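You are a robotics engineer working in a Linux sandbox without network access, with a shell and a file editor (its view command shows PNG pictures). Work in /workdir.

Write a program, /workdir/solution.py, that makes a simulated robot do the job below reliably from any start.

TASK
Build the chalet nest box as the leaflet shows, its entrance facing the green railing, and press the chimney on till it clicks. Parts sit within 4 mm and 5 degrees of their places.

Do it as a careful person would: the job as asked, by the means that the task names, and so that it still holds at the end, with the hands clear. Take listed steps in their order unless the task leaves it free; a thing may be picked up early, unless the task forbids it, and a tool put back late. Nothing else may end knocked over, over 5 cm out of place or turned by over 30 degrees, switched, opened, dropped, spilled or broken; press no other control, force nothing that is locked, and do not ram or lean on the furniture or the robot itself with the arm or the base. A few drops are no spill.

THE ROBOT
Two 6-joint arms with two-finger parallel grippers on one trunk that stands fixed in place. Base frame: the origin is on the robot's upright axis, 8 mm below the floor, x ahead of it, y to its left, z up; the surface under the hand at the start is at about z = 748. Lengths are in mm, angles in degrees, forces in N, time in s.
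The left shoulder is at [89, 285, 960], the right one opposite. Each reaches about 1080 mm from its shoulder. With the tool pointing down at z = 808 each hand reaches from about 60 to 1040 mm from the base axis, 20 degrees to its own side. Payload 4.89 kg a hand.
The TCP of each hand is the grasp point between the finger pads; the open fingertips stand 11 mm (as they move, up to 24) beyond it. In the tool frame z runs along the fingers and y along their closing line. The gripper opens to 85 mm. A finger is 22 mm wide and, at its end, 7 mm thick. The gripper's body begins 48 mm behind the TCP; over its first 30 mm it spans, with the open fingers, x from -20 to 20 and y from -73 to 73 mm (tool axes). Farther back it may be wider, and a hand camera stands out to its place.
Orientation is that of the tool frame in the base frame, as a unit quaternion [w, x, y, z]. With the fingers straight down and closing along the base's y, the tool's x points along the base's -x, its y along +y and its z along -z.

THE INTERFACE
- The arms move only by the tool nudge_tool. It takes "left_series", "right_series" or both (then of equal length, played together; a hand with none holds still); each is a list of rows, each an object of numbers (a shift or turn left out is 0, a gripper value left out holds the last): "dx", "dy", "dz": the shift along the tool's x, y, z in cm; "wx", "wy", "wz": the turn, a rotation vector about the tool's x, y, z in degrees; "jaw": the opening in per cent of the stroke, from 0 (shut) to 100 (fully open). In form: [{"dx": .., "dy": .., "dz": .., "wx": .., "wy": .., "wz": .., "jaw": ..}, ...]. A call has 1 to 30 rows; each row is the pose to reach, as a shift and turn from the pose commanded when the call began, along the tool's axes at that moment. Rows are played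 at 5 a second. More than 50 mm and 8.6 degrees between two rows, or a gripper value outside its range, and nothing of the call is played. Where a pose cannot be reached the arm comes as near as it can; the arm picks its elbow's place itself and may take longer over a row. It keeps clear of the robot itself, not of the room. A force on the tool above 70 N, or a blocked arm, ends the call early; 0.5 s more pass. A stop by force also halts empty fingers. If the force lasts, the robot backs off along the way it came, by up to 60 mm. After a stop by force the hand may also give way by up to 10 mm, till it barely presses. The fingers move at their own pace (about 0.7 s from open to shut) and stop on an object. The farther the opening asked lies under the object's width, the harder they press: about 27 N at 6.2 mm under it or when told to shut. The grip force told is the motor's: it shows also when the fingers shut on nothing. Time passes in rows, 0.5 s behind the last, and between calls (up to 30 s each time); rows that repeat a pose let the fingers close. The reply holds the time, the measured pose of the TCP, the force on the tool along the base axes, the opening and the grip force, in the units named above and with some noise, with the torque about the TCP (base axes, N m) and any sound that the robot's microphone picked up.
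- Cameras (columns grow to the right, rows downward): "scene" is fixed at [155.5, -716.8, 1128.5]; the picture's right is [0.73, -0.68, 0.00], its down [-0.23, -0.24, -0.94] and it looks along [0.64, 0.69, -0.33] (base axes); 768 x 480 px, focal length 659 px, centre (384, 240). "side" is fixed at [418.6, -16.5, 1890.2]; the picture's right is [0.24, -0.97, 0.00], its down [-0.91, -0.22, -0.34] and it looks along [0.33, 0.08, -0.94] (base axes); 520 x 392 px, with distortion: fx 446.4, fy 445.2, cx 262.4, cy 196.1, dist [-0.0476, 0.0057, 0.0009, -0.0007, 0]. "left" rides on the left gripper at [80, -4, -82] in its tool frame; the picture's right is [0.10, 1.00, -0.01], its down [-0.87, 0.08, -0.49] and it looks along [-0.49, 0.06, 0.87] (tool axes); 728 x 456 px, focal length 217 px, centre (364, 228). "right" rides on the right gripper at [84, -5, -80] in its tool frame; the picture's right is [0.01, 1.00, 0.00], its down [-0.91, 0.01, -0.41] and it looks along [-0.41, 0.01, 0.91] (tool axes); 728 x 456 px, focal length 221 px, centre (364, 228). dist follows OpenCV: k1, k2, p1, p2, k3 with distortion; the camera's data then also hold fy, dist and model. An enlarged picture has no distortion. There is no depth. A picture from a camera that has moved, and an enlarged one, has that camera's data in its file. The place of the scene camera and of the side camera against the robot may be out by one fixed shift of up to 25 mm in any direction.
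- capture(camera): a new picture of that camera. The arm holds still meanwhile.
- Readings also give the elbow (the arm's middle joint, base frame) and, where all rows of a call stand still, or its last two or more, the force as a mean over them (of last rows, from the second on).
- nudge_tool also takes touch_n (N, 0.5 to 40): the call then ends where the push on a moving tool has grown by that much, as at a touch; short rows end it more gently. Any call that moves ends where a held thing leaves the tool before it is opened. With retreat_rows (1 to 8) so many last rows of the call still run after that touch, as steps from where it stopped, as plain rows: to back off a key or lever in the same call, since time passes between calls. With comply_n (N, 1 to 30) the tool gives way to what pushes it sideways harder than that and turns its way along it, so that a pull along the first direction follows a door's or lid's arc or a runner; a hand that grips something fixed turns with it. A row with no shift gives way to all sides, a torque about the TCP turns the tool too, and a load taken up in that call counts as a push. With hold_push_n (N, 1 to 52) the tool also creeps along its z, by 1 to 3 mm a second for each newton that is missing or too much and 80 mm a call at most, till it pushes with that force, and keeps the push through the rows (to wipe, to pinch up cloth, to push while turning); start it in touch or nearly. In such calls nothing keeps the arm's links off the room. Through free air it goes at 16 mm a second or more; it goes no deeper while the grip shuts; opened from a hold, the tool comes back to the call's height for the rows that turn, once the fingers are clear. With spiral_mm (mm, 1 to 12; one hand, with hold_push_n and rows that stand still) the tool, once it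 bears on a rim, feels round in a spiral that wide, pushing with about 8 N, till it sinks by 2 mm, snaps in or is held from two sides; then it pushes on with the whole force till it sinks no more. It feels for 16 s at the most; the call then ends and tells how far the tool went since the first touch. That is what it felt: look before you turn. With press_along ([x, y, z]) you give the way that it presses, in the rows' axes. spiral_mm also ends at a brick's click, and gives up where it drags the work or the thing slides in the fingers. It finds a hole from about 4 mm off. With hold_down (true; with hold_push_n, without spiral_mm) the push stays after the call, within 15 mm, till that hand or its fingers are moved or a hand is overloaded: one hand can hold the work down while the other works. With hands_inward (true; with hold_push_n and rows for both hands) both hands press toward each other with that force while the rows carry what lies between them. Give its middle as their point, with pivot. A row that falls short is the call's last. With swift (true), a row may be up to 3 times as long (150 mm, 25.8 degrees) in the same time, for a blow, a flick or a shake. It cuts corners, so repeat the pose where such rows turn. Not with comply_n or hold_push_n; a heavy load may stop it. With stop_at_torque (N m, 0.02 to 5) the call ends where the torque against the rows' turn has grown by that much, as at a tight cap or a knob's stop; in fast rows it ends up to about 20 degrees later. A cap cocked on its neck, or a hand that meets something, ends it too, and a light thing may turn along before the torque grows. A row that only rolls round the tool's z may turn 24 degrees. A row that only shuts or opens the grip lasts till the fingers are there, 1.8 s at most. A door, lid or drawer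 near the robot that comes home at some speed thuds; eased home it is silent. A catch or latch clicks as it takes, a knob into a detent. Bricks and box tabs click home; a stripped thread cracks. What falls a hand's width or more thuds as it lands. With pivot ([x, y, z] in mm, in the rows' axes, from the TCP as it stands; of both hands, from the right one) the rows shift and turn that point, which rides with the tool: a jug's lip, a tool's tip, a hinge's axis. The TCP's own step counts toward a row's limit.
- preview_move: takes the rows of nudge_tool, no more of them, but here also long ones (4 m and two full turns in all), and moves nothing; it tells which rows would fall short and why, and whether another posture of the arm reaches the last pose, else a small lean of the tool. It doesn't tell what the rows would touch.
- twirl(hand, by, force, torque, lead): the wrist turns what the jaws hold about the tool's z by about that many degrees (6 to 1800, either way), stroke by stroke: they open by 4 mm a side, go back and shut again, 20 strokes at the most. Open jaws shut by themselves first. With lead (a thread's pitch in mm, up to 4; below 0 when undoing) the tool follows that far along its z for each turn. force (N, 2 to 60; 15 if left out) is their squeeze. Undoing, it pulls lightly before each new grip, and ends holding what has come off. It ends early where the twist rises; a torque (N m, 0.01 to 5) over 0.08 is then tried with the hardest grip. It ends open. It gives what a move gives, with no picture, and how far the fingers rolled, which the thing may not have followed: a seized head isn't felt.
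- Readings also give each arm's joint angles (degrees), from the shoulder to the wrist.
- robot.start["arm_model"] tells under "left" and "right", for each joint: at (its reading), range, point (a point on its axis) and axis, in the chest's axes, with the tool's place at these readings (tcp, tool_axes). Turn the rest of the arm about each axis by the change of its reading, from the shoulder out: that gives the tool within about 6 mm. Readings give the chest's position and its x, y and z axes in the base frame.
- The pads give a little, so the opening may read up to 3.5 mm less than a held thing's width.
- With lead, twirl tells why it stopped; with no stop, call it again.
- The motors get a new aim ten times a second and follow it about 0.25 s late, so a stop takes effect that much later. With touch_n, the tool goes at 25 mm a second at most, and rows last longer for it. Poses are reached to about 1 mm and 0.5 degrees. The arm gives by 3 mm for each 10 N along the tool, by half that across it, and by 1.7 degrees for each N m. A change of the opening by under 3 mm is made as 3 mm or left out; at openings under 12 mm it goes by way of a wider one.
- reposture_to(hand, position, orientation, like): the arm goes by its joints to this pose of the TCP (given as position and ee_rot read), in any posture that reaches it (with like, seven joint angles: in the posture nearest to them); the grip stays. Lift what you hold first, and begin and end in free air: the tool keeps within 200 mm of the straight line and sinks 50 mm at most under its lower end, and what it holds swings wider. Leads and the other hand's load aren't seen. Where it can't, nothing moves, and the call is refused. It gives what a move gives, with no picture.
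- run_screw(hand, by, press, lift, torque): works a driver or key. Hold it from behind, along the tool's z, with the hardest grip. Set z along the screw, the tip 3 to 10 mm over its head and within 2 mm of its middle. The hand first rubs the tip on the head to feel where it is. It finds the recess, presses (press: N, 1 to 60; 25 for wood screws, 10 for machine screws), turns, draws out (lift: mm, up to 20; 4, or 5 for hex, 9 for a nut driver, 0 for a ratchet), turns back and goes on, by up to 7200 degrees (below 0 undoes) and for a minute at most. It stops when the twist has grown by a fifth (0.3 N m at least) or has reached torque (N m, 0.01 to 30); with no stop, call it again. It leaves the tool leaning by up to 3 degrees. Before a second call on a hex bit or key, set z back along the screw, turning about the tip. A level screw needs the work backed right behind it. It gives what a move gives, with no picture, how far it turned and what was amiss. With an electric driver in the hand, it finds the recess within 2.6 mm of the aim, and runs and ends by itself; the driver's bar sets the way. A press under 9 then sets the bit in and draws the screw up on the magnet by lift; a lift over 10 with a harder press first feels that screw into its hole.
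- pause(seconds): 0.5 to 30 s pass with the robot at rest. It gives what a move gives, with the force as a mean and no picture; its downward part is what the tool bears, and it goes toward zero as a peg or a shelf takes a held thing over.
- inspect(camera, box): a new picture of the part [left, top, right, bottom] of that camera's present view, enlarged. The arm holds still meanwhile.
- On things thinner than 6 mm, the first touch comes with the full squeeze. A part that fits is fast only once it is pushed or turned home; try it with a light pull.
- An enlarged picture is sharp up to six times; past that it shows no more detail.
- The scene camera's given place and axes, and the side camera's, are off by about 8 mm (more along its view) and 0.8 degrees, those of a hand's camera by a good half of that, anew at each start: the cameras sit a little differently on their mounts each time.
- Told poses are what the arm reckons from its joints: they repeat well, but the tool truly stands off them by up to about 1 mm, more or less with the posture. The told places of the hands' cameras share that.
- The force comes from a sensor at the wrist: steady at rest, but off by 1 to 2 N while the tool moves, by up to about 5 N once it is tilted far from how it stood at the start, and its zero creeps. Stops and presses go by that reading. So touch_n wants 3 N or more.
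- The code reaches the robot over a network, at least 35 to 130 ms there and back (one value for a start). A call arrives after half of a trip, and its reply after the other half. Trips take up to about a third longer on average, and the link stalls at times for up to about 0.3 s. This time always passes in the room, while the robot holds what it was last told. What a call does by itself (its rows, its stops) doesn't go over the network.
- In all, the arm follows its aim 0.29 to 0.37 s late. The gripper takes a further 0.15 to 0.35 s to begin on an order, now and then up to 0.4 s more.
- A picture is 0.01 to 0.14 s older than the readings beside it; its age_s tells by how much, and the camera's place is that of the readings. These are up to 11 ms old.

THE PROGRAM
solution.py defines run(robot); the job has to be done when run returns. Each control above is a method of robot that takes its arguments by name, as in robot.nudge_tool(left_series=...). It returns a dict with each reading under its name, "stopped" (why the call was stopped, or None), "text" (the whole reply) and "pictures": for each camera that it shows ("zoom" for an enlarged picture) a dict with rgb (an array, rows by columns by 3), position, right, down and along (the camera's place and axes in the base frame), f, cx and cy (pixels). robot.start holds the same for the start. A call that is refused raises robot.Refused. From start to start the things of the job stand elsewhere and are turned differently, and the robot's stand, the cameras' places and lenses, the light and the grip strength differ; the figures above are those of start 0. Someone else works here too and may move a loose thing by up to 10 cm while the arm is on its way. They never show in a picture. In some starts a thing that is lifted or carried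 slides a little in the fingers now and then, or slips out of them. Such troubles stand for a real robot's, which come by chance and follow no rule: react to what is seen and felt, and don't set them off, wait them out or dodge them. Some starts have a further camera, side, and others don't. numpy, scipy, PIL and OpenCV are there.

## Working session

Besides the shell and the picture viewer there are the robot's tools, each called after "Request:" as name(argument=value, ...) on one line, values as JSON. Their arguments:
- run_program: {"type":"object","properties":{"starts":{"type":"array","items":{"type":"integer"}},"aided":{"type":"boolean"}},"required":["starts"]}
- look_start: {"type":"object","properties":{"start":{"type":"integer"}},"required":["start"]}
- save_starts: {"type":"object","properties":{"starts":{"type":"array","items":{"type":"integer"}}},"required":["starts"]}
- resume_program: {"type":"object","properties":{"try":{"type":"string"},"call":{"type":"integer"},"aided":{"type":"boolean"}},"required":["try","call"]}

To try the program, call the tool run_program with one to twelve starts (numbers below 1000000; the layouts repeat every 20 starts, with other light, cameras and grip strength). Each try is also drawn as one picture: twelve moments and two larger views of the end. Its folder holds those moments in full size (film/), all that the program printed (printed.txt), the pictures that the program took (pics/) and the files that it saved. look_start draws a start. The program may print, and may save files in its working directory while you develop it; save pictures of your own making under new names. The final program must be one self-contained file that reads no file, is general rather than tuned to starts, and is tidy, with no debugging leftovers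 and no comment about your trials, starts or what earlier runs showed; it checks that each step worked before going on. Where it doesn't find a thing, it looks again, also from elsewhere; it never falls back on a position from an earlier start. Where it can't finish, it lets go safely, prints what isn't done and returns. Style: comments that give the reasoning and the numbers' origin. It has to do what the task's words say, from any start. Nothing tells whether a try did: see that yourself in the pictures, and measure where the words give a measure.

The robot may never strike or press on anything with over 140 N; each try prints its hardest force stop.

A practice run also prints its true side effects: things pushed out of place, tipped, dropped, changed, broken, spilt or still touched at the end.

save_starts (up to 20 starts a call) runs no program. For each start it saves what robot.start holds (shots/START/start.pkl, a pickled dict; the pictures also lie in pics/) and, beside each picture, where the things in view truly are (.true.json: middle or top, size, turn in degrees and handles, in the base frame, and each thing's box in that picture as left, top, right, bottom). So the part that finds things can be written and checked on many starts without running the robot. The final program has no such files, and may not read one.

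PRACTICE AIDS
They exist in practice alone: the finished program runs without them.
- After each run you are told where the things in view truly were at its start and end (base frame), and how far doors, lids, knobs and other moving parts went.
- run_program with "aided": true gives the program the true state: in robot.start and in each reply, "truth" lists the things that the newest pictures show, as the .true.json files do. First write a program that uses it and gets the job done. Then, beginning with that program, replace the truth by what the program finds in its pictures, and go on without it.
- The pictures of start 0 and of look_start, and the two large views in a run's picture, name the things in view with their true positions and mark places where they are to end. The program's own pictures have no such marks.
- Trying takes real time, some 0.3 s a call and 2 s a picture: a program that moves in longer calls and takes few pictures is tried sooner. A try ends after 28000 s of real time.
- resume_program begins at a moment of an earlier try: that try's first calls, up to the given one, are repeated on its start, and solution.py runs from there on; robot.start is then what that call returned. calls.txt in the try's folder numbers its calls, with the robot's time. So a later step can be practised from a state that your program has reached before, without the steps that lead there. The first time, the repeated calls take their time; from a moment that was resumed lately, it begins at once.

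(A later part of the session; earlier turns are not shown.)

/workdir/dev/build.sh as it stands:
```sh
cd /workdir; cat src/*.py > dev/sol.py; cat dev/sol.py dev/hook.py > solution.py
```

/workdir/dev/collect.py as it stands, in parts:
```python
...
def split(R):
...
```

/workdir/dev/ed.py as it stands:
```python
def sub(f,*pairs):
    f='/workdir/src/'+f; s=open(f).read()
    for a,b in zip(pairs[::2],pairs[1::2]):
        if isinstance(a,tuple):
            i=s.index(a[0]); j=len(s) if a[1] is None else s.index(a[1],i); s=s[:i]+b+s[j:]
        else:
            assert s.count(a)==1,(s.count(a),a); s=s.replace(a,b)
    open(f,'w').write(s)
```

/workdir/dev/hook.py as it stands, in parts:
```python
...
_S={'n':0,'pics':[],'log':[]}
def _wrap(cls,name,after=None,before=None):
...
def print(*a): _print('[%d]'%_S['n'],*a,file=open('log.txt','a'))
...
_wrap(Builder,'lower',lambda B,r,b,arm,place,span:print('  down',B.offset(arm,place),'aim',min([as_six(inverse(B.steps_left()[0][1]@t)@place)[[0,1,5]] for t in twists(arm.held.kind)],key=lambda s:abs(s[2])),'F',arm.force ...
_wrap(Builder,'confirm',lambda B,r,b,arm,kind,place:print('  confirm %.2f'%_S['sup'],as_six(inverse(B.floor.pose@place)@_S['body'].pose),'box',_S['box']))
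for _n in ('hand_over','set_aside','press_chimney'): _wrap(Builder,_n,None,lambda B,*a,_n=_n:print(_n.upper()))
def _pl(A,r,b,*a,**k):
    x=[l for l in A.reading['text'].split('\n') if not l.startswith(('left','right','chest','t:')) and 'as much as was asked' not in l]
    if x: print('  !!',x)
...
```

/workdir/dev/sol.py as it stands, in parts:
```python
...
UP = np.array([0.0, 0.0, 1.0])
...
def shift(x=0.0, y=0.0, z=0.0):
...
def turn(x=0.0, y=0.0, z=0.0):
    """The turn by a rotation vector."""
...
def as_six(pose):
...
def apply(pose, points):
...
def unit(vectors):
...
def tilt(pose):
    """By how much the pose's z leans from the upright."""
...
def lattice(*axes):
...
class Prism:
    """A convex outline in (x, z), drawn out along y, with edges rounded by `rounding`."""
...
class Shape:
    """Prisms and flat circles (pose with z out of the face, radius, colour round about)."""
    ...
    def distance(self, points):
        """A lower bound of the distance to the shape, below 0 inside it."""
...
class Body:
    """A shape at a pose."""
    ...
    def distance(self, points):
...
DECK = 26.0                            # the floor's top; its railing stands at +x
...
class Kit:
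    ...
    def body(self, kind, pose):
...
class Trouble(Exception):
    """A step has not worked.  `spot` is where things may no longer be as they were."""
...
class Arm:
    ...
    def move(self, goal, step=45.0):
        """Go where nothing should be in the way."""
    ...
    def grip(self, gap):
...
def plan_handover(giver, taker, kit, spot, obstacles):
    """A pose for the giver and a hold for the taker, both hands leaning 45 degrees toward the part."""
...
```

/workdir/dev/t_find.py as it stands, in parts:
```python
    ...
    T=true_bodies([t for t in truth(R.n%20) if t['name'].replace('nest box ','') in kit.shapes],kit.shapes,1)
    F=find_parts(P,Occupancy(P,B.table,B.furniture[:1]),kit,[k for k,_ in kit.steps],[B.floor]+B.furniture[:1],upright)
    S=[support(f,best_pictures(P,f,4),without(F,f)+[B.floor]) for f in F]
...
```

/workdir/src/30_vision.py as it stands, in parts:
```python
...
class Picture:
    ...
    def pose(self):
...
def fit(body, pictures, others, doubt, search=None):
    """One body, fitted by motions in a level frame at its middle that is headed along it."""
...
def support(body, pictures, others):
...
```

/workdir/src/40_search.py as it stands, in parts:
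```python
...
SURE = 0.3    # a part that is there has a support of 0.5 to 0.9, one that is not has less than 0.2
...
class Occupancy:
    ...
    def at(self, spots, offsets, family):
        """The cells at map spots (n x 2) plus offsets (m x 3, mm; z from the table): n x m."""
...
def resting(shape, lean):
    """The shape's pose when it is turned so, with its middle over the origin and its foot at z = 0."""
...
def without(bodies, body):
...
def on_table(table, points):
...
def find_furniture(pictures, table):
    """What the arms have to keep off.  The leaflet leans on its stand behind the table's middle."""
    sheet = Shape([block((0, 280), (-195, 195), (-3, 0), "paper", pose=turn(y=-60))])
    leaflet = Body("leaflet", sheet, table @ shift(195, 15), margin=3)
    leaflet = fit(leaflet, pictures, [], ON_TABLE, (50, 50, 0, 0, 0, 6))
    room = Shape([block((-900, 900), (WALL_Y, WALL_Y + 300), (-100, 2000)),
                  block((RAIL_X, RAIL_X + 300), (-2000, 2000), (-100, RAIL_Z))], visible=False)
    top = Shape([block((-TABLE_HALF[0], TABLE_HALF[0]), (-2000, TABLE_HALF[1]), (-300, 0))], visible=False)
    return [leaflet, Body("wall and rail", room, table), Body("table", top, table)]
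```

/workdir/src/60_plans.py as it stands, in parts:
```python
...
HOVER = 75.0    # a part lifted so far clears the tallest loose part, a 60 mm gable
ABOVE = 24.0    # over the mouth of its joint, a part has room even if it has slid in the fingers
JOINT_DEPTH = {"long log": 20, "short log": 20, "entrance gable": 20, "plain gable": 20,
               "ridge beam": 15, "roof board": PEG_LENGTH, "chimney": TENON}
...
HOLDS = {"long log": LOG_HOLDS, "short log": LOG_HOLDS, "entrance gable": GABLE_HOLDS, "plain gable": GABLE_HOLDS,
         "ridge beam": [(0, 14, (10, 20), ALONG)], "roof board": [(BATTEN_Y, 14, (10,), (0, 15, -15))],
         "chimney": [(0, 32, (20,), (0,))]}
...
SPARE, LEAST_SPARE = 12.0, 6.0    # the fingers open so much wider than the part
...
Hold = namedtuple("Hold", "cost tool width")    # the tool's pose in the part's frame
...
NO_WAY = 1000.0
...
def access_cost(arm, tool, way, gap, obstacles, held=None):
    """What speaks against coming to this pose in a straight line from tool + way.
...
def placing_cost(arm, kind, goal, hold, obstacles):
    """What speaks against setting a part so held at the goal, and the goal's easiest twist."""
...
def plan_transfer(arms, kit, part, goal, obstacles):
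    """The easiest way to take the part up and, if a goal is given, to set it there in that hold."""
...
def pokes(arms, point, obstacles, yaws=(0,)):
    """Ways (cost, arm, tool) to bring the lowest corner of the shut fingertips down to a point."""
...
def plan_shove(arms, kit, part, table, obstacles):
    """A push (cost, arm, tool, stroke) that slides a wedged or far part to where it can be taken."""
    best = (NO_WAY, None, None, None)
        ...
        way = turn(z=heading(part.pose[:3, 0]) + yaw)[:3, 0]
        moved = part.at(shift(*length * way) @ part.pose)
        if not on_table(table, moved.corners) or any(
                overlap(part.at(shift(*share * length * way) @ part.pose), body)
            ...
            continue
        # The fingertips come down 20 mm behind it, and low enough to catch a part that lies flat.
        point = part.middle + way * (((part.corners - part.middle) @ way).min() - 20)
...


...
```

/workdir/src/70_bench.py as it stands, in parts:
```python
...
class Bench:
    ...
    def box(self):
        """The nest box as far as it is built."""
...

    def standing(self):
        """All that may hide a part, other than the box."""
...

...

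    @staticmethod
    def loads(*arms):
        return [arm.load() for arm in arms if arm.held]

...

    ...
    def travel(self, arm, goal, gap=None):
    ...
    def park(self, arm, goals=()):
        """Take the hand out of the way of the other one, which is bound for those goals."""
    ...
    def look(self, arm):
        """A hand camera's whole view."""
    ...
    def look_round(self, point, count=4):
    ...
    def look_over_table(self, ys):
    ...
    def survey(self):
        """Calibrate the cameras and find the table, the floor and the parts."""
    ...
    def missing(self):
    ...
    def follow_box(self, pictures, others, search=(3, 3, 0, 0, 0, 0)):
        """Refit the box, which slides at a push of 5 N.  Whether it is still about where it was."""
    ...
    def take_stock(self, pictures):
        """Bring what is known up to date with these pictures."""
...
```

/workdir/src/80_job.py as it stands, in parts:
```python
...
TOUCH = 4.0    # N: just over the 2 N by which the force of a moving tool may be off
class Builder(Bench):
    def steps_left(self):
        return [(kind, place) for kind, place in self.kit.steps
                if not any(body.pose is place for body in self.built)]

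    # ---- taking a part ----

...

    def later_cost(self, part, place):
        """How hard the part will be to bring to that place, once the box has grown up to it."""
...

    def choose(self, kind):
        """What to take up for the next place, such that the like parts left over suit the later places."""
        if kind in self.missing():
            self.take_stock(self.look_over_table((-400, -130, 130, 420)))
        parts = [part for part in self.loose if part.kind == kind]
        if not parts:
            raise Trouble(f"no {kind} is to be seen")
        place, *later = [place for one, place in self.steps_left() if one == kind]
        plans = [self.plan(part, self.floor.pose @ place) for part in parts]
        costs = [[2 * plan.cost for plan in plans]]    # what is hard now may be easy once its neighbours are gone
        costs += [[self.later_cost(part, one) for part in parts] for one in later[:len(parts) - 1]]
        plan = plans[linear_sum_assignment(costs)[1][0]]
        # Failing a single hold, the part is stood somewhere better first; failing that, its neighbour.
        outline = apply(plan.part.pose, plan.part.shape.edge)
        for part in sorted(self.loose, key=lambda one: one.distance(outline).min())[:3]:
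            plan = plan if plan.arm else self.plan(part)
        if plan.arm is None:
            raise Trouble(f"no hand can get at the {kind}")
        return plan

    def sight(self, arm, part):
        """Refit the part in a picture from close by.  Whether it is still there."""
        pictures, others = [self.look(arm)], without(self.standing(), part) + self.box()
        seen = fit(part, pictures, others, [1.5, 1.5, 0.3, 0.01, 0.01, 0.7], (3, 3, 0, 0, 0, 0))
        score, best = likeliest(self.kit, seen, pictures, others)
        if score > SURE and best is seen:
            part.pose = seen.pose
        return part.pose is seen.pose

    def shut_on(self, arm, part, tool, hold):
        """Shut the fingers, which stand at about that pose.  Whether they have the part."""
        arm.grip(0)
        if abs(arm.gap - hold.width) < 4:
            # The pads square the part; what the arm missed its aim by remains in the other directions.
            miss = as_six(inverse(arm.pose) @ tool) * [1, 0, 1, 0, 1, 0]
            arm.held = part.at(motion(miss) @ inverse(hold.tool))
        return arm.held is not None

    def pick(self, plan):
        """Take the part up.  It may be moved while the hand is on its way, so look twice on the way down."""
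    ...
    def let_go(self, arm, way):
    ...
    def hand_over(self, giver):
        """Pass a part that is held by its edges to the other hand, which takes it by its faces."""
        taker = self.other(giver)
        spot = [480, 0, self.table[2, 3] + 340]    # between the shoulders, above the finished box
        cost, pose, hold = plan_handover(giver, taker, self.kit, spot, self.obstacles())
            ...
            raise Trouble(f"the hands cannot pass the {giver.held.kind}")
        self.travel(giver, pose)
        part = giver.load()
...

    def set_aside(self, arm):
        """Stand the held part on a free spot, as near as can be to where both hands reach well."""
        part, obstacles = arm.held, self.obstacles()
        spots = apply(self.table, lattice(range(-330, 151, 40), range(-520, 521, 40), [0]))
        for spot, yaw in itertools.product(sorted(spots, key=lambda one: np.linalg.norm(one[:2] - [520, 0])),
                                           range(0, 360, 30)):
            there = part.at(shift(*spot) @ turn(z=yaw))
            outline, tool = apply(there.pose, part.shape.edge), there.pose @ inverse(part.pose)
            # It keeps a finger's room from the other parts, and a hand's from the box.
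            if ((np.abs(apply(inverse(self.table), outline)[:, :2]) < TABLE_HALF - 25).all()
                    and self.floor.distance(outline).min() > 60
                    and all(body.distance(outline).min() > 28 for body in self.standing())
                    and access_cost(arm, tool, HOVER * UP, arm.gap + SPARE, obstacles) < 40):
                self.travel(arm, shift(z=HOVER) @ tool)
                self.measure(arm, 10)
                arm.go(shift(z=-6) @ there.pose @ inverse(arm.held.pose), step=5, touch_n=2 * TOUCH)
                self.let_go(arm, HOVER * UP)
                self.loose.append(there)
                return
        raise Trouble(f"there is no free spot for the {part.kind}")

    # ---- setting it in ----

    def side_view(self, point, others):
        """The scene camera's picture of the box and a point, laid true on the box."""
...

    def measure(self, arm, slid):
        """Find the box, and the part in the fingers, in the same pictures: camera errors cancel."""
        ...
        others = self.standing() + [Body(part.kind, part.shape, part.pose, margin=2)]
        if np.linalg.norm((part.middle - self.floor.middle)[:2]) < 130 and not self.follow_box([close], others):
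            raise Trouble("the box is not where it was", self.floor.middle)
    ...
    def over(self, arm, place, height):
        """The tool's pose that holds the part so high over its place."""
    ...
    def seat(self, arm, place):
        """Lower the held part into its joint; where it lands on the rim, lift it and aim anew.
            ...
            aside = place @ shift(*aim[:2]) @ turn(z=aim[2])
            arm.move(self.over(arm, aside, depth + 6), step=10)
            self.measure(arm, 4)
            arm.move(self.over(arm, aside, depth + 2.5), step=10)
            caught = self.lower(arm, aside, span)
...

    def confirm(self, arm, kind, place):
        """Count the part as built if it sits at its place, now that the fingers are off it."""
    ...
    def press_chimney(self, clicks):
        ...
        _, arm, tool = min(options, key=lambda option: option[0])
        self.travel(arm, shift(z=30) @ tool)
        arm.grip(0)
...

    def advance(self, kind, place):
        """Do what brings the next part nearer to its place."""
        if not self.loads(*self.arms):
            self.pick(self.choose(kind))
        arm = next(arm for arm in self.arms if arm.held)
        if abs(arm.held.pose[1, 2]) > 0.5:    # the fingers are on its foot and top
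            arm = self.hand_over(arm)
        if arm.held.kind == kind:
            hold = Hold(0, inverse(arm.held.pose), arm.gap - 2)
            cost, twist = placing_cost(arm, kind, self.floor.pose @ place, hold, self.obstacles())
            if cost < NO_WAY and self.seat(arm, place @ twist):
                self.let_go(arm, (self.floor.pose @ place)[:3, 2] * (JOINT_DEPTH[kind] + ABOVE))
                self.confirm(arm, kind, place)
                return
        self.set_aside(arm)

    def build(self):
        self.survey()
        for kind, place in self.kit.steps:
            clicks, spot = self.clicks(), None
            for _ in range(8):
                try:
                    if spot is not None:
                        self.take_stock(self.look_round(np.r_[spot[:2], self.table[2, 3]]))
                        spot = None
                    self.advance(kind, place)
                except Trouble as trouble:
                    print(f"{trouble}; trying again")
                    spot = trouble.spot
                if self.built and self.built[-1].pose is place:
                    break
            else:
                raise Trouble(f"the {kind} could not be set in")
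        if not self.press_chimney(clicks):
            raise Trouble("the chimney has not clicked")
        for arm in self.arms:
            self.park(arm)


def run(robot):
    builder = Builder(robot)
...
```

```bash
cd /workdir && cat > /tmp/e.py <<'E'
import sys; sys.path.insert(0,'dev')
from ed import sub
sub('60_plans.py',
('        if not on_table(table, moved.corners) or any(','        # The fingertips come down 20'),
'''        swept = np.vstack([apply(part.pose, part.shape.edge) + step * way for step in range(10, length + 1, 10)])
        if not on_table(table, swept) or min(body.distance(swept).min() for body in obstacles) < -4:
            continue
''')
sub('40_search.py',
'''    return [leaflet, Body("wall''','''    stand = Shape([Prism([(4, 0), (144, 240), (200, 0)], (-195, 195))], visible=False)
    return [leaflet, Body("stand", stand, leaflet.pose), Body("wall''')
sub('80_job.py',
('    def choose','    def sight'),
'''    def choose(self, kind):
        """How to take a part for the next place, such that the like parts left over suit the later places."""
        if kind in self.missing():
            self.take_stock(self.look_over_table((-400, -130, 130, 420)))
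        parts = [part for part in self.loose if part.kind == kind]
        if not parts:
            raise Trouble(f"no {kind} is to be seen")
        place, *later = [place for one, place in self.steps_left() if one == kind]
        parts = [part for part in parts if self.over_floor(part.middle)] or parts    # these are in the way
        plans = [self.plan(part, self.floor.pose @ place) for part in parts]
        # Where no single hold serves, the part has to be passed on or set down in between.
        for i, part in enumerate(parts):
            if plans[i].arm is None:
                plan = self.plan(part)
                plans[i] = plan._replace(cost=plan.cost + NO_WAY)
        costs = [[2 * plan.cost for plan in plans]]    # what is hard now may be easy once its neighbours are gone
        costs += [[self.later_cost(part, one) for part in parts] for one in later[:len(parts) - 1]]
        return plans[linear_sum_assignment(costs)[1][0]]

    def get_at(self, part):
        """No finger has room at this part: take its nearest neighbour away, or else push it out."""
        outline = apply(part.pose, part.shape.edge)
        for neighbour in sorted(without(self.loose, part), key=lambda one: one.distance(outline).min())[:3]:
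            rest = without(without(self.obstacles(), part), neighbour)
            if plan_transfer(self.arms, self.kit, part, None, rest).arm and self.plan(neighbour).arm:
                return self.pick(self.plan(neighbour))
        _, arm, tool, stroke = plan_shove(self.arms, self.kit, part, self.table, without(self.obstacles(), part))
        if arm is None:
            raise Trouble(f"no hand can get at the {part.kind}", part.middle)
        self.travel(arm, shift(z=HOVER) @ tool)
        arm.grip(0)
        if not arm.go(tool, step=5, touch_n=TOUCH + 1):
            arm.go(shift(*stroke) @ tool, step=5, touch_n=TOUCH + 1)
            arm.move(shift(*-8 * unit(stroke)) @ arm.aim)
        arm.move(shift(z=HOVER) @ arm.aim)
        self.loose.remove(part)
        raise Trouble(f"the {part.kind} had to be pushed free", part.middle + stroke / 2)

''',
('    def set_aside','    # ---- setting it in'),
'''    def set_aside(self, arm):
        """Put the held part on a free spot, as near as can be to where both hands reach well."""
        part, obstacles = arm.held, self.obstacles()
        spots = apply(self.table, lattice(range(-330, 151, 40), range(-520, 521, 40), [0]))
        spots = sorted(spots, key=lambda spot: np.linalg.norm(spot[:2] - [520, 0]))
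        # It is stood upright if the hold allows that.
        rests = [resting(part.shape, turn(*roll)) for roll in ((0, 0), (90, 0), (-90, 0), (0, 90), (0, -90))]
        rests = [rest for rest in rests if tilt(rest @ inverse(part.pose)) > 120]
        for rest, spot, yaw in itertools.product(rests, spots, range(0, 360, 30)):
            there = part.at(shift(*spot) @ turn(z=yaw) @ rest)
            outline, tool = apply(there.pose, part.shape.edge), there.pose @ inverse(part.pose)
            # It keeps a finger's room from the other parts, and a hand's from the box.
            if (on_table(self.table, outline) and self.floor.distance(outline).min() > 60
                    and all(body.distance(outline).min() > 28 for body in self.standing())
                    and access_cost(arm, shift(z=5) @ tool, HOVER * UP, arm.gap + SPARE, obstacles) < 40):
                self.travel(arm, shift(z=HOVER) @ tool)
                self.measure(arm, 10)
                arm.go(shift(z=-6) @ there.pose @ inverse(arm.held.pose), step=5, touch_n=2 * TOUCH)
                self.let_go(arm, HOVER * UP)
                self.loose.append(there)
                return
        raise Trouble(f"there is no free spot for the {part.kind}")

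''',
'if np.linalg.norm((part.middle - self.floor.middle)[:2]) < 130 and not','if self.over_floor(part.middle) and not',
'''            arm.move(self.over(arm, aside, depth + 6), step=10)
            self.measure(arm, 4)
''','''            if arm.go(self.over(arm, aside, depth + 6), step=5, touch_n=2 * TOUCH):
                arm.move(self.over(arm, place, depth + HOVER))
                raise Trouble(f"something lies on the place of the {kind}", self.floor.middle)
            self.measure(arm, 4)
''',
('    def confirm','        self.travel(arm, shift(z=30)'),
'''    def confirm(self, kind, place, pictures):
        """Whether the part is to be seen at its place.  It counts as built if it also sits right."""
        self.follow_box(pictures, self.standing() + [self.kit.body(kind, self.floor.pose @ place)])
        part, others = self.kit.body(kind, self.floor.pose @ place), self.standing() + self.box()
        pictures = pictures + [self.side_view(part.middle, self.standing() + [part])]
        seen = max((fit(part.at(part.pose @ shift(z=rise)), pictures, others, [3, 3, 3, 0.3, 3, 2], (2, 2, 7, 0, 7, 0))
                    for rise in (0, 14)), key=lambda body: support(body, pictures, others))
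        if support(seen, pictures, others) < 1.5 * SURE:    # an empty place has edges and wood round it, too
            return False
        # A part that rests on a rim is 6 mm or more too high at one end.  The chimney is yet to be pressed on.
        if (np.abs(as_six(inverse(part.pose) @ seen.pose)) < [3.5, 3.5, 9 if kind == "chimney" else 3, 5, 2.3, 5]).all():
            self.built.append(self.kit.body(kind, place))
        else:
            self.loose.append(seen)
        return True

    def press_chimney(self, clicks):
        """Press on the cap with shut fingers, harder each time, until the catch has clicked."""
        top = apply(self.box()[-1].pose, self.built[-1].shape.high * UP)
        _, arm, tool = min(pokes(self.arms, top + 10 * UP, self.obstacles()), key=lambda option: option[0])
        tool = shift(z=-10) @ tool
''',
('    def advance','        if not self.press_chimney'),
'''    def advance(self, kind, place):
        """Do what brings the next part nearer to its place."""
        if not self.loads(*self.arms):
            plan = self.choose(kind)
            if plan.arm:
                self.pick(plan)
            else:
                self.get_at(plan.part)
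        arm = next(arm for arm in self.arms if arm.held)
        if abs(arm.held.pose[1, 2]) > 0.5:    # the fingers are on its foot and top
            arm = self.hand_over(arm)
        if arm.held.kind == kind and not any(self.over_floor(part.middle) for part in self.loose):
            hold = Hold(0, inverse(arm.held.pose), arm.gap - 2)
            cost, twist = placing_cost(arm, kind, self.floor.pose @ place, hold, self.obstacles())
            if cost < NO_WAY and self.seat(arm, place @ twist):
                self.let_go(arm, (self.floor.pose @ place)[:3, 2] * (JOINT_DEPTH[kind] + ABOVE))
                if not self.confirm(kind, place, [self.look(arm)]):
                    raise Trouble(f"the {kind} is not to be seen at its place", self.floor.middle)
                return
        self.set_aside(arm)

    def look_again(self, spot, kind, place):
        """See how things stand round a spot after trouble there."""
        pictures = self.look_round(np.r_[spot[:2], self.table[2, 3]])
        if self.over_floor(spot) and kind in self.missing():    # it may have fallen into its place
            self.confirm(kind, place, pictures)
        self.take_stock(pictures)

    def build(self):
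        self.survey()
        for number, (kind, place) in enumerate(self.kit.steps):
            clicks, spot = self.clicks(), None
            for _ in range(16):
                try:
                    if spot is None:
                        self.advance(kind, place)
                    else:
                        self.look_again(spot, kind, place)
                    spot = None
                except Trouble as trouble:
                    print(f"{trouble}; going on from there")
                    spot = trouble.spot
                if len(self.built) > number:
                    break
            else:
                raise Trouble(f"the {kind} could not be set in")
''',
('        return [(kind, place) for kind, place in self.kit.steps\n','    # ---- taking a part'),
'''        return self.kit.steps[len(self.built):]

''')
sub('70_bench.py','''    @staticmethod
    def loads''','''    def over_floor(self, point):
        x, y, _ = apply(inverse(self.floor.pose), point)
        return self.floor.shape.distance([[x, y, DECK / 2]])[0] < 0

    @staticmethod
    def loads''')
s=open('dev/hook.py').read()
i=s.index("_wrap(Builder,'confirm'"); j=s.index("def _pl(")
s=s[:i]+'''_wrap(Builder,'confirm',lambda B,r,b,kind,place,*a:print('  confirm %.2f'%_S['sup'],as_six(inverse(B.floor.pose@place)@_S['body'].pose),'box',_S['box'],'' if len(B.built)>b else 'NOT BUILT'),lambda B,*a:len(B.built))
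for _n in ('hand_over','set_aside','press_chimney','get_at'): _wrap(Builder,_n,None,lambda B,*a,_n=_n:print(_n.upper()))
'''+s[j:]
open('dev/hook.py','w').write(s)
E
python /tmp/e.py; sh dev/build.sh; sed -i 's/,upright)/)/' dev/t_find.py; cat > exp/flat.py <<'E'
def go(B):
    for a in B.arms: B.park(a)
    for p in B.loose:
        if p.kind=='long log' and tilt(p.pose)<40: p.kind='xx'
    HOLDS['xx']=[]
    B.missing=lambda:['long log']*(2-sum(p.kind=='long log' for p in B.loose+B.built+B.loads(*B.arms)))
    B.survey=lambda:0
    B.kit.steps=B.kit.steps[:2]; B.press_chimney=lambda c:True
    B.build()
E
(python dev/t_find.py 008_0 008_3 014_3 &  python dev/t_find.py 012_4 012_8 014_0; wait); python dev/resume.py 014_3 55 exp/flat.py
```

```text
008_0 16 min sup 0.57 chimney wrong [] 19s
008_3 16 min sup 0.53 chimney wrong [] 18s
014_3 16 min sup 0.53 chimney wrong [] 17s
012_4 16 min sup 0.64 chimney wrong [] 19s
012_8 16 min sup 0.62 chimney wrong [] 20s
014_0 16 min sup 0.58 chimney wrong [] 19s
```

Request:
resume_program(try="014_start3", call=55, aided=true)

```text
start 3: the program crashed; ended at 104 s after 1 calls; force stops 0; side effects: none; picture: runs/016_start3/film.png
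truly, at the start (base frame, mm): nest box floor middle [745.0, 118.0, 772.0], turned -74.0 degrees; long log middle [849.0, -56.0, 766.0], turned -75.0 degrees; long log middle [900.0, -43.0, 766.0], turned -63.0 degrees; short log middle [590.0, 479.0, 766.0], turned -163.0 degrees; short log middle [562.0, 239.0, 766.0], turned -166.0 degrees; long log middle [683.0, 362.0, 766.0], turned 23.0 degrees; long log middle [695.0, -162.0, 766.0], turned 35.0 degrees; short log middle [799.0, 590.0, 766.0], turned -97.0 degrees; short log middle [929.0, -255.0, 766.0], turned 129.0 degrees; long log middle [714.0, -83.0, 766.0], turned 28.0 degrees; long log middle [627.0, 303.0, 766.0], turned 15.0 degrees; entrance gable middle [697.0, -28.0, 776.0], turned -174.0 degrees; plain gable middle [597.0, 434.0, 776.0], turned 25.0 degrees; ridge beam middle [800.0, 349.0, 768.0], turned -101.0 degrees; roof board middle [507.0, 596.0, 758.0], turned 122.0 degrees; roof board middle [684.0, -278.0, 758.0], turned -57.0 degrees
truly, at the end (base frame, mm): nest box floor middle [745.0, 118.0, 772.0], turned -74.0 degrees; long log middle [849.0, -56.0, 766.0], turned -75.0 degrees; long log middle [900.0, -43.0, 766.0], turned -63.0 degrees; short log middle [590.0, 479.0, 766.0], turned -163.0 degrees; short log middle [562.0, 233.0, 766.0], turned -170.0 degrees; long log middle [692.0, 337.0, 754.0], turned 11.0 degrees; long log middle [695.0, -162.0, 766.0], turned 35.0 degrees; short log middle [799.0, 590.0, 766.0], turned -97.0 degrees; short log middle [929.0, -255.0, 766.0], turned 129.0 degrees; long log middle [714.0, -83.0, 766.0], turned 28.0 degrees; long log middle [632.0, 281.0, 754.0], turned 9.0 degrees; entrance gable middle [697.0, -28.0, 776.0],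 turned -174.0 degrees; plain gable middle [597.0, 434.0, 776.0], turned 25.0 degrees; ridge beam middle [800.0, 349.0, 768.0], turned -101.0 degrees; roof board middle [507.0, 596.0, 758.0], turned 122.0 degrees; roof board middle [684.0, -278.0, 758.0], turned -57.0 degrees
Traceback (most recent call last):
  File "solution.py", line 2021, in run
    go(restore(Builder(r),s))
    ~~^^^^^^^^^^^^^^^^^^^^^^^
  File "solution.py", line 2016, in go
    B.build()
    ~~~~~~~^^
  File "solution.py", line 1924, in build
    self.advance(kind, place)
    ~~~~~~~~~~~~^^^^^^^^^^^^^
  File "solution.py", line 1894, in advance
    self.pick(plan)
    ~~~~~~~~~^^^^^^
  File "solution.py", line 1957, in g
    b=before(self,*a,**k) if before else None
      ~~~~~~^^^^^^^^^^^^^
  File "solution.py", line 1975, in <lambda>
    _wrap(Builder,'pick',lambda B,r,b,p,*a:print('  picked d',as_six(inverse(b)@p.part.pose),'gap',p.arm.gap,'sup %.2f'%_S['sup']),lambda B,p,*a:(print('PICK',p.part.kind,p.part.middle,p.arm.hand,'cost %.0f pitch %.0f lean %d gap %.0f'%(p.cost,np.degrees(np.arcsin(p.hold.tool[2,0])),p.lean,p.gap),p.hold.tool[:3,3],'t',p.arm.reading['t']),p.part.pose)[1])
                                                                                                                                                                                                                                                                                                                                ~~~~~~~~~~~~~^^^^^
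KeyError: 't'
```

```bash
cd /workdir && d=$(ls -d runs/* | tail -1); echo $d; cut -c1-260 $d/log.txt
```

```text
runs/016_start3cut: runs/016_start3/log.txt: No such file or directory
```

```bash
cd /workdir && sed -i "s/,'t',p.arm.reading\['t'\])/)/" dev/hook.py && python dev/resume.py 014_3 55 exp/flat.py
```

```text
(no output)
```

Request:
resume_program(try="014_start3", call=55, aided=true)

```text
start 3: the program ran to its end; ended at 215 s after 69 calls; force stops 0; side effects: none; picture: runs/017_start3/film.png
truly, at the start (base frame, mm): nest box floor middle [745.0, 118.0, 772.0], turned -74.0 degrees; long log middle [849.0, -56.0, 766.0], turned -75.0 degrees; long log middle [900.0, -43.0, 766.0], turned -63.0 degrees; short log middle [590.0, 479.0, 766.0], turned -163.0 degrees; short log middle [562.0, 239.0, 766.0], turned -166.0 degrees; long log middle [683.0, 362.0, 766.0], turned 23.0 degrees; long log middle [695.0, -162.0, 766.0], turned 35.0 degrees; short log middle [799.0, 590.0, 766.0], turned -97.0 degrees; short log middle [929.0, -255.0, 766.0], turned 129.0 degrees; long log middle [714.0, -83.0, 766.0], turned 28.0 degrees; long log middle [627.0, 303.0, 766.0], turned 15.0 degrees; entrance gable middle [697.0, -28.0, 776.0], turned -174.0 degrees; plain gable middle [597.0, 434.0, 776.0], turned 25.0 degrees; ridge beam middle [800.0, 349.0, 768.0], turned -101.0 degrees; roof board middle [507.0, 596.0, 758.0], turned 122.0 degrees; roof board middle [684.0, -278.0, 758.0], turned -57.0 degrees
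truly, at the end (base frame, mm): nest box floor middle [745.0, 118.0, 772.0], turned -74.0 degrees; long log middle [849.0, -56.0, 766.0], turned -75.0 degrees; long log middle [900.0, -43.0, 766.0], turned -63.0 degrees; short log middle [590.0, 479.0, 766.0], turned -163.0 degrees; short log middle [562.0, 233.0, 766.0], turned -170.0 degrees; long log middle [773.0, 72.0, 791.0], turned -164.0 degrees; long log middle [695.0, -162.0, 766.0], turned 35.0 degrees; short log middle [799.0, 590.0, 766.0], turned -97.0 degrees; short log middle [929.0, -255.0, 766.0], turned 129.0 degrees; long log middle [714.0, -83.0, 766.0], turned 28.0 degrees; long log middle [744.0, 172.0, 791.0], turned 16.0 degrees; entrance gable middle [697.0, -28.0, 776.0], turned -174.0 degrees; plain gable middle [597.0, 434.0, 776.0], turned 25.0 degrees; ridge beam middle [800.0, 349.0, 768.0], turned -101.0 degrees; roof board middle [507.0, 596.0, 758.0], turned 122.0 degrees; roof board middle [684.0, -278.0, 758.0], turned -57.0 degrees
```

```bash
cd /workdir && d=$(ls -d runs/* | tail -1); echo $d; cut -c1-260 $d/log.txt
```

```text
runs/017_start3
[56] PICK long log [692.8 337.7 753.3] left cost 1012 pitch 0 lean 0 gap 50 [-34.   19.2  18.9]
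[58]   sight True 0.85 0.65 0.34
[60]   sight True 0.87 0.66 0.20
[63]   picked d [ 0.   0.5  0.2  0.   0.1 -0. ] gap 37.6 sup 0.20
[63] HAND_OVER
[77]   meas floor [ 0.4  0.2 -0.3  0.1] held [-0.2 -0.1 -1.5 -0.  -0.   0. ] sup 0.65 box 0.54
[80]   meas floor [-0.2 -0.3 -0.1 -0. ] held [ 0.2  0.4  0.1 -0.   0.1  0. ] sup 0.62 box 0.69
[83]   down [ 0.2 -0.1 -0.7 -0.   0.   0. ] aim [0. 0. 0.] F [-1.6 -1.2  7.5] [False  True]
[88]   confirm 0.76 [-1.5  0.2 -0.7  0.  -0.  -0. ] box 0.54 
[88] PICK long log [632.4 281.6 753.3] left cost 1014 pitch 0 lean 0 gap 50 [-34.   19.2  18.9]
[91]   sight True 0.85 0.65 0.36
[93]   sight True 0.86 0.65 0.18
[96]   picked d [-0.3  0.5 -0.   0.  -0.1 -0. ] gap 37.6 sup 0.18
[96] HAND_OVER
[111]   meas floor [-0.3  0.3  0.1 -0. ] held [-0.8  0.7 -0.6 -0.   0.1 -0. ] sup 0.80 box 0.77
[114]   meas floor [-0.  -0.1  0.1  0. ] held [ 0.  -0.6  0.6 -0.   0.1  0. ] sup 0.71 box 0.79
[117]   down [ 0.3 -0.4  0.7 -0.1  0.1 -0.1] aim [0. 0. 0.] F [-0.6 -0.6  6.5] [False  True]
[122]   confirm 0.71 [-0.3 -0.4  0.5 -0.1  0.1 -0.1] box 0.71 
```

```bash
cd /workdir && cat > dev/film.py <<'E'
import sys,cv2
im=cv2.imread(f"runs/{sys.argv[1].replace('_','_start')}/film.png"); a=sys.argv[2:] 
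im=im[:600] if a==['top'] else im[600:] if a==['end'] else im
cv2.imwrite('v/a.jpg',im,[1,88])
E
python dev/film.py 017_3 top
```

```text
(no output)
```

View /workdir/v/a.jpg

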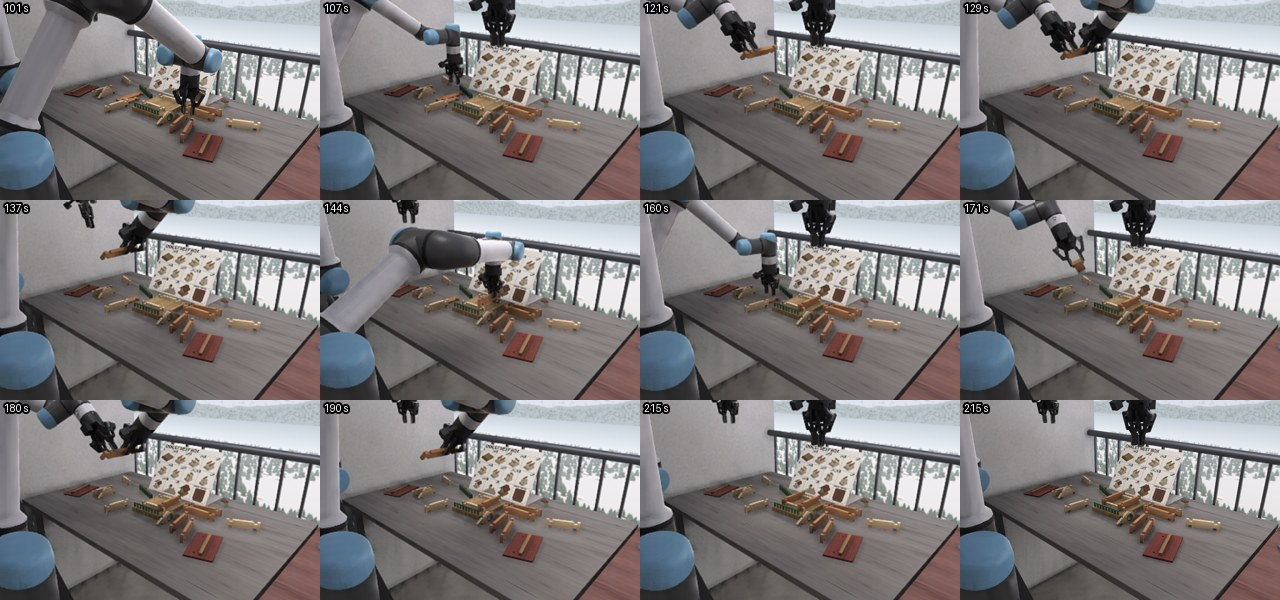

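```bash
cd /workdir && ls runs/014_start0 runs/014_start0/film; cat > /tmp/e.py <<'E'
import sys; sys.path.insert(0,'dev')
from ed import sub
sub('80_job.py',
('        spot = [480, 0, self.table','        self.travel(giver, pose)'),
'''        # Between the shoulders, well inside the table's edge, and as low as there is room: it might slip.
        for height, y in itertools.product((130, 200, 270, 340), (0, 100, -100, 200, -200)):
            spot = np.array([self.table[0, 3] - 250, y, self.table[2, 3] + height])
            cost, pose, hold = plan_handover(giver, taker, self.kit, spot, self.obstacles())
            if cost < NO_WAY and min(body.distance([spot])[0] for body in self.box()) > 110:
                break
        else:
            raise Trouble(f"the hands cannot pass the {giver.held.kind}")
''')
E
python /tmp/e.py; sh dev/build.sh; cat > dev/sm.py <<'E'
import sys,glob,re,numpy as np
for d in sorted([x for a in sys.argv[1:] for x in glob.glob('runs/'+(a.replace('_','_start') if '_' in a else a+'_*'))],key=lambda d:(d[5:8],int(d.split('start')[1]))):
    try: L=open(d+'/log.txt').read().split('\n')
    except OSError: print(d,'no log'); continue
    g=lambda p:[float(m) for l in L for m in re.findall(p,l)] or [9]
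    print('==',d[5:],'scale',g(r'scale (\S+)')[0],'min sight %.2f meas %.2f box %.2f conf %.2f'%(min(g(r'sight True (\S+)')),min(g(r'meas.*sup (\S+)')),min(g(r'box (0\S+)')),min(g(r'confirm (\S+)'))),'downs',sum(' down [' in l for l in L),'maxcost',max(g(r'cost (\d+)')))
    last=''
    for l in L:
        if 'PICK' in l:
            last=l
            if float(re.search(r'cost (\d+)',l)[1])<150: continue
        elif ' down [' in l:
            if float(l.split('down [')[1].split()[2])<2.2: continue
        elif not l or re.search(r'sight True|picked d|meas floor|missing \[\] \[arr|PRESS_CH|END cpu',l) or ('confirm' in l and 'NOT' not in l): continue
        if last and last!=l and not re.search('snap|is built',l): print('  ',re.sub(r' +',' ',last)[:100])
        last=''
        print('  ',re.sub(r' +',' ',l).replace('array','').replace('np.float64','').replace('; going on from there','')[:230])
E
python dev/sm.py 014_0 017
```

```text
runs/014_start0:
calls.txt
film
film.png
log.txt
pics
printed.txt
solution.py
states.pkl

runs/014_start0/film:
00_0s.png
01_25s.png
02_74s.png
03_96s.png
04_122s.png
05_157s.png
06_187s.png
07_234s.png
08_290s.png
09_361s.png
10_448s.png
11_530s.png
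== 014_start0 scale 0.982 min sight 0.66 meas 0.64 box 0.48 conf 0.73 downs 16 maxcost 94.0
   [397] !! ['heard: snap']
   [399] The nest box is built.
== 017_start3 scale 9 min sight 0.85 meas 0.62 box 0.54 conf 0.71 downs 2 maxcost 1014.0
   [56] PICK long log [692.8 337.7 753.3] left cost 1012 pitch 0 lean 0 gap 50 [-34. 19.2 18.9]
   [63] HAND_OVER
   [88] PICK long log [632.4 281.6 753.3] left cost 1014 pitch 0 lean 0 gap 50 [-34. 19.2 18.9]
   [96] HAND_OVER
```

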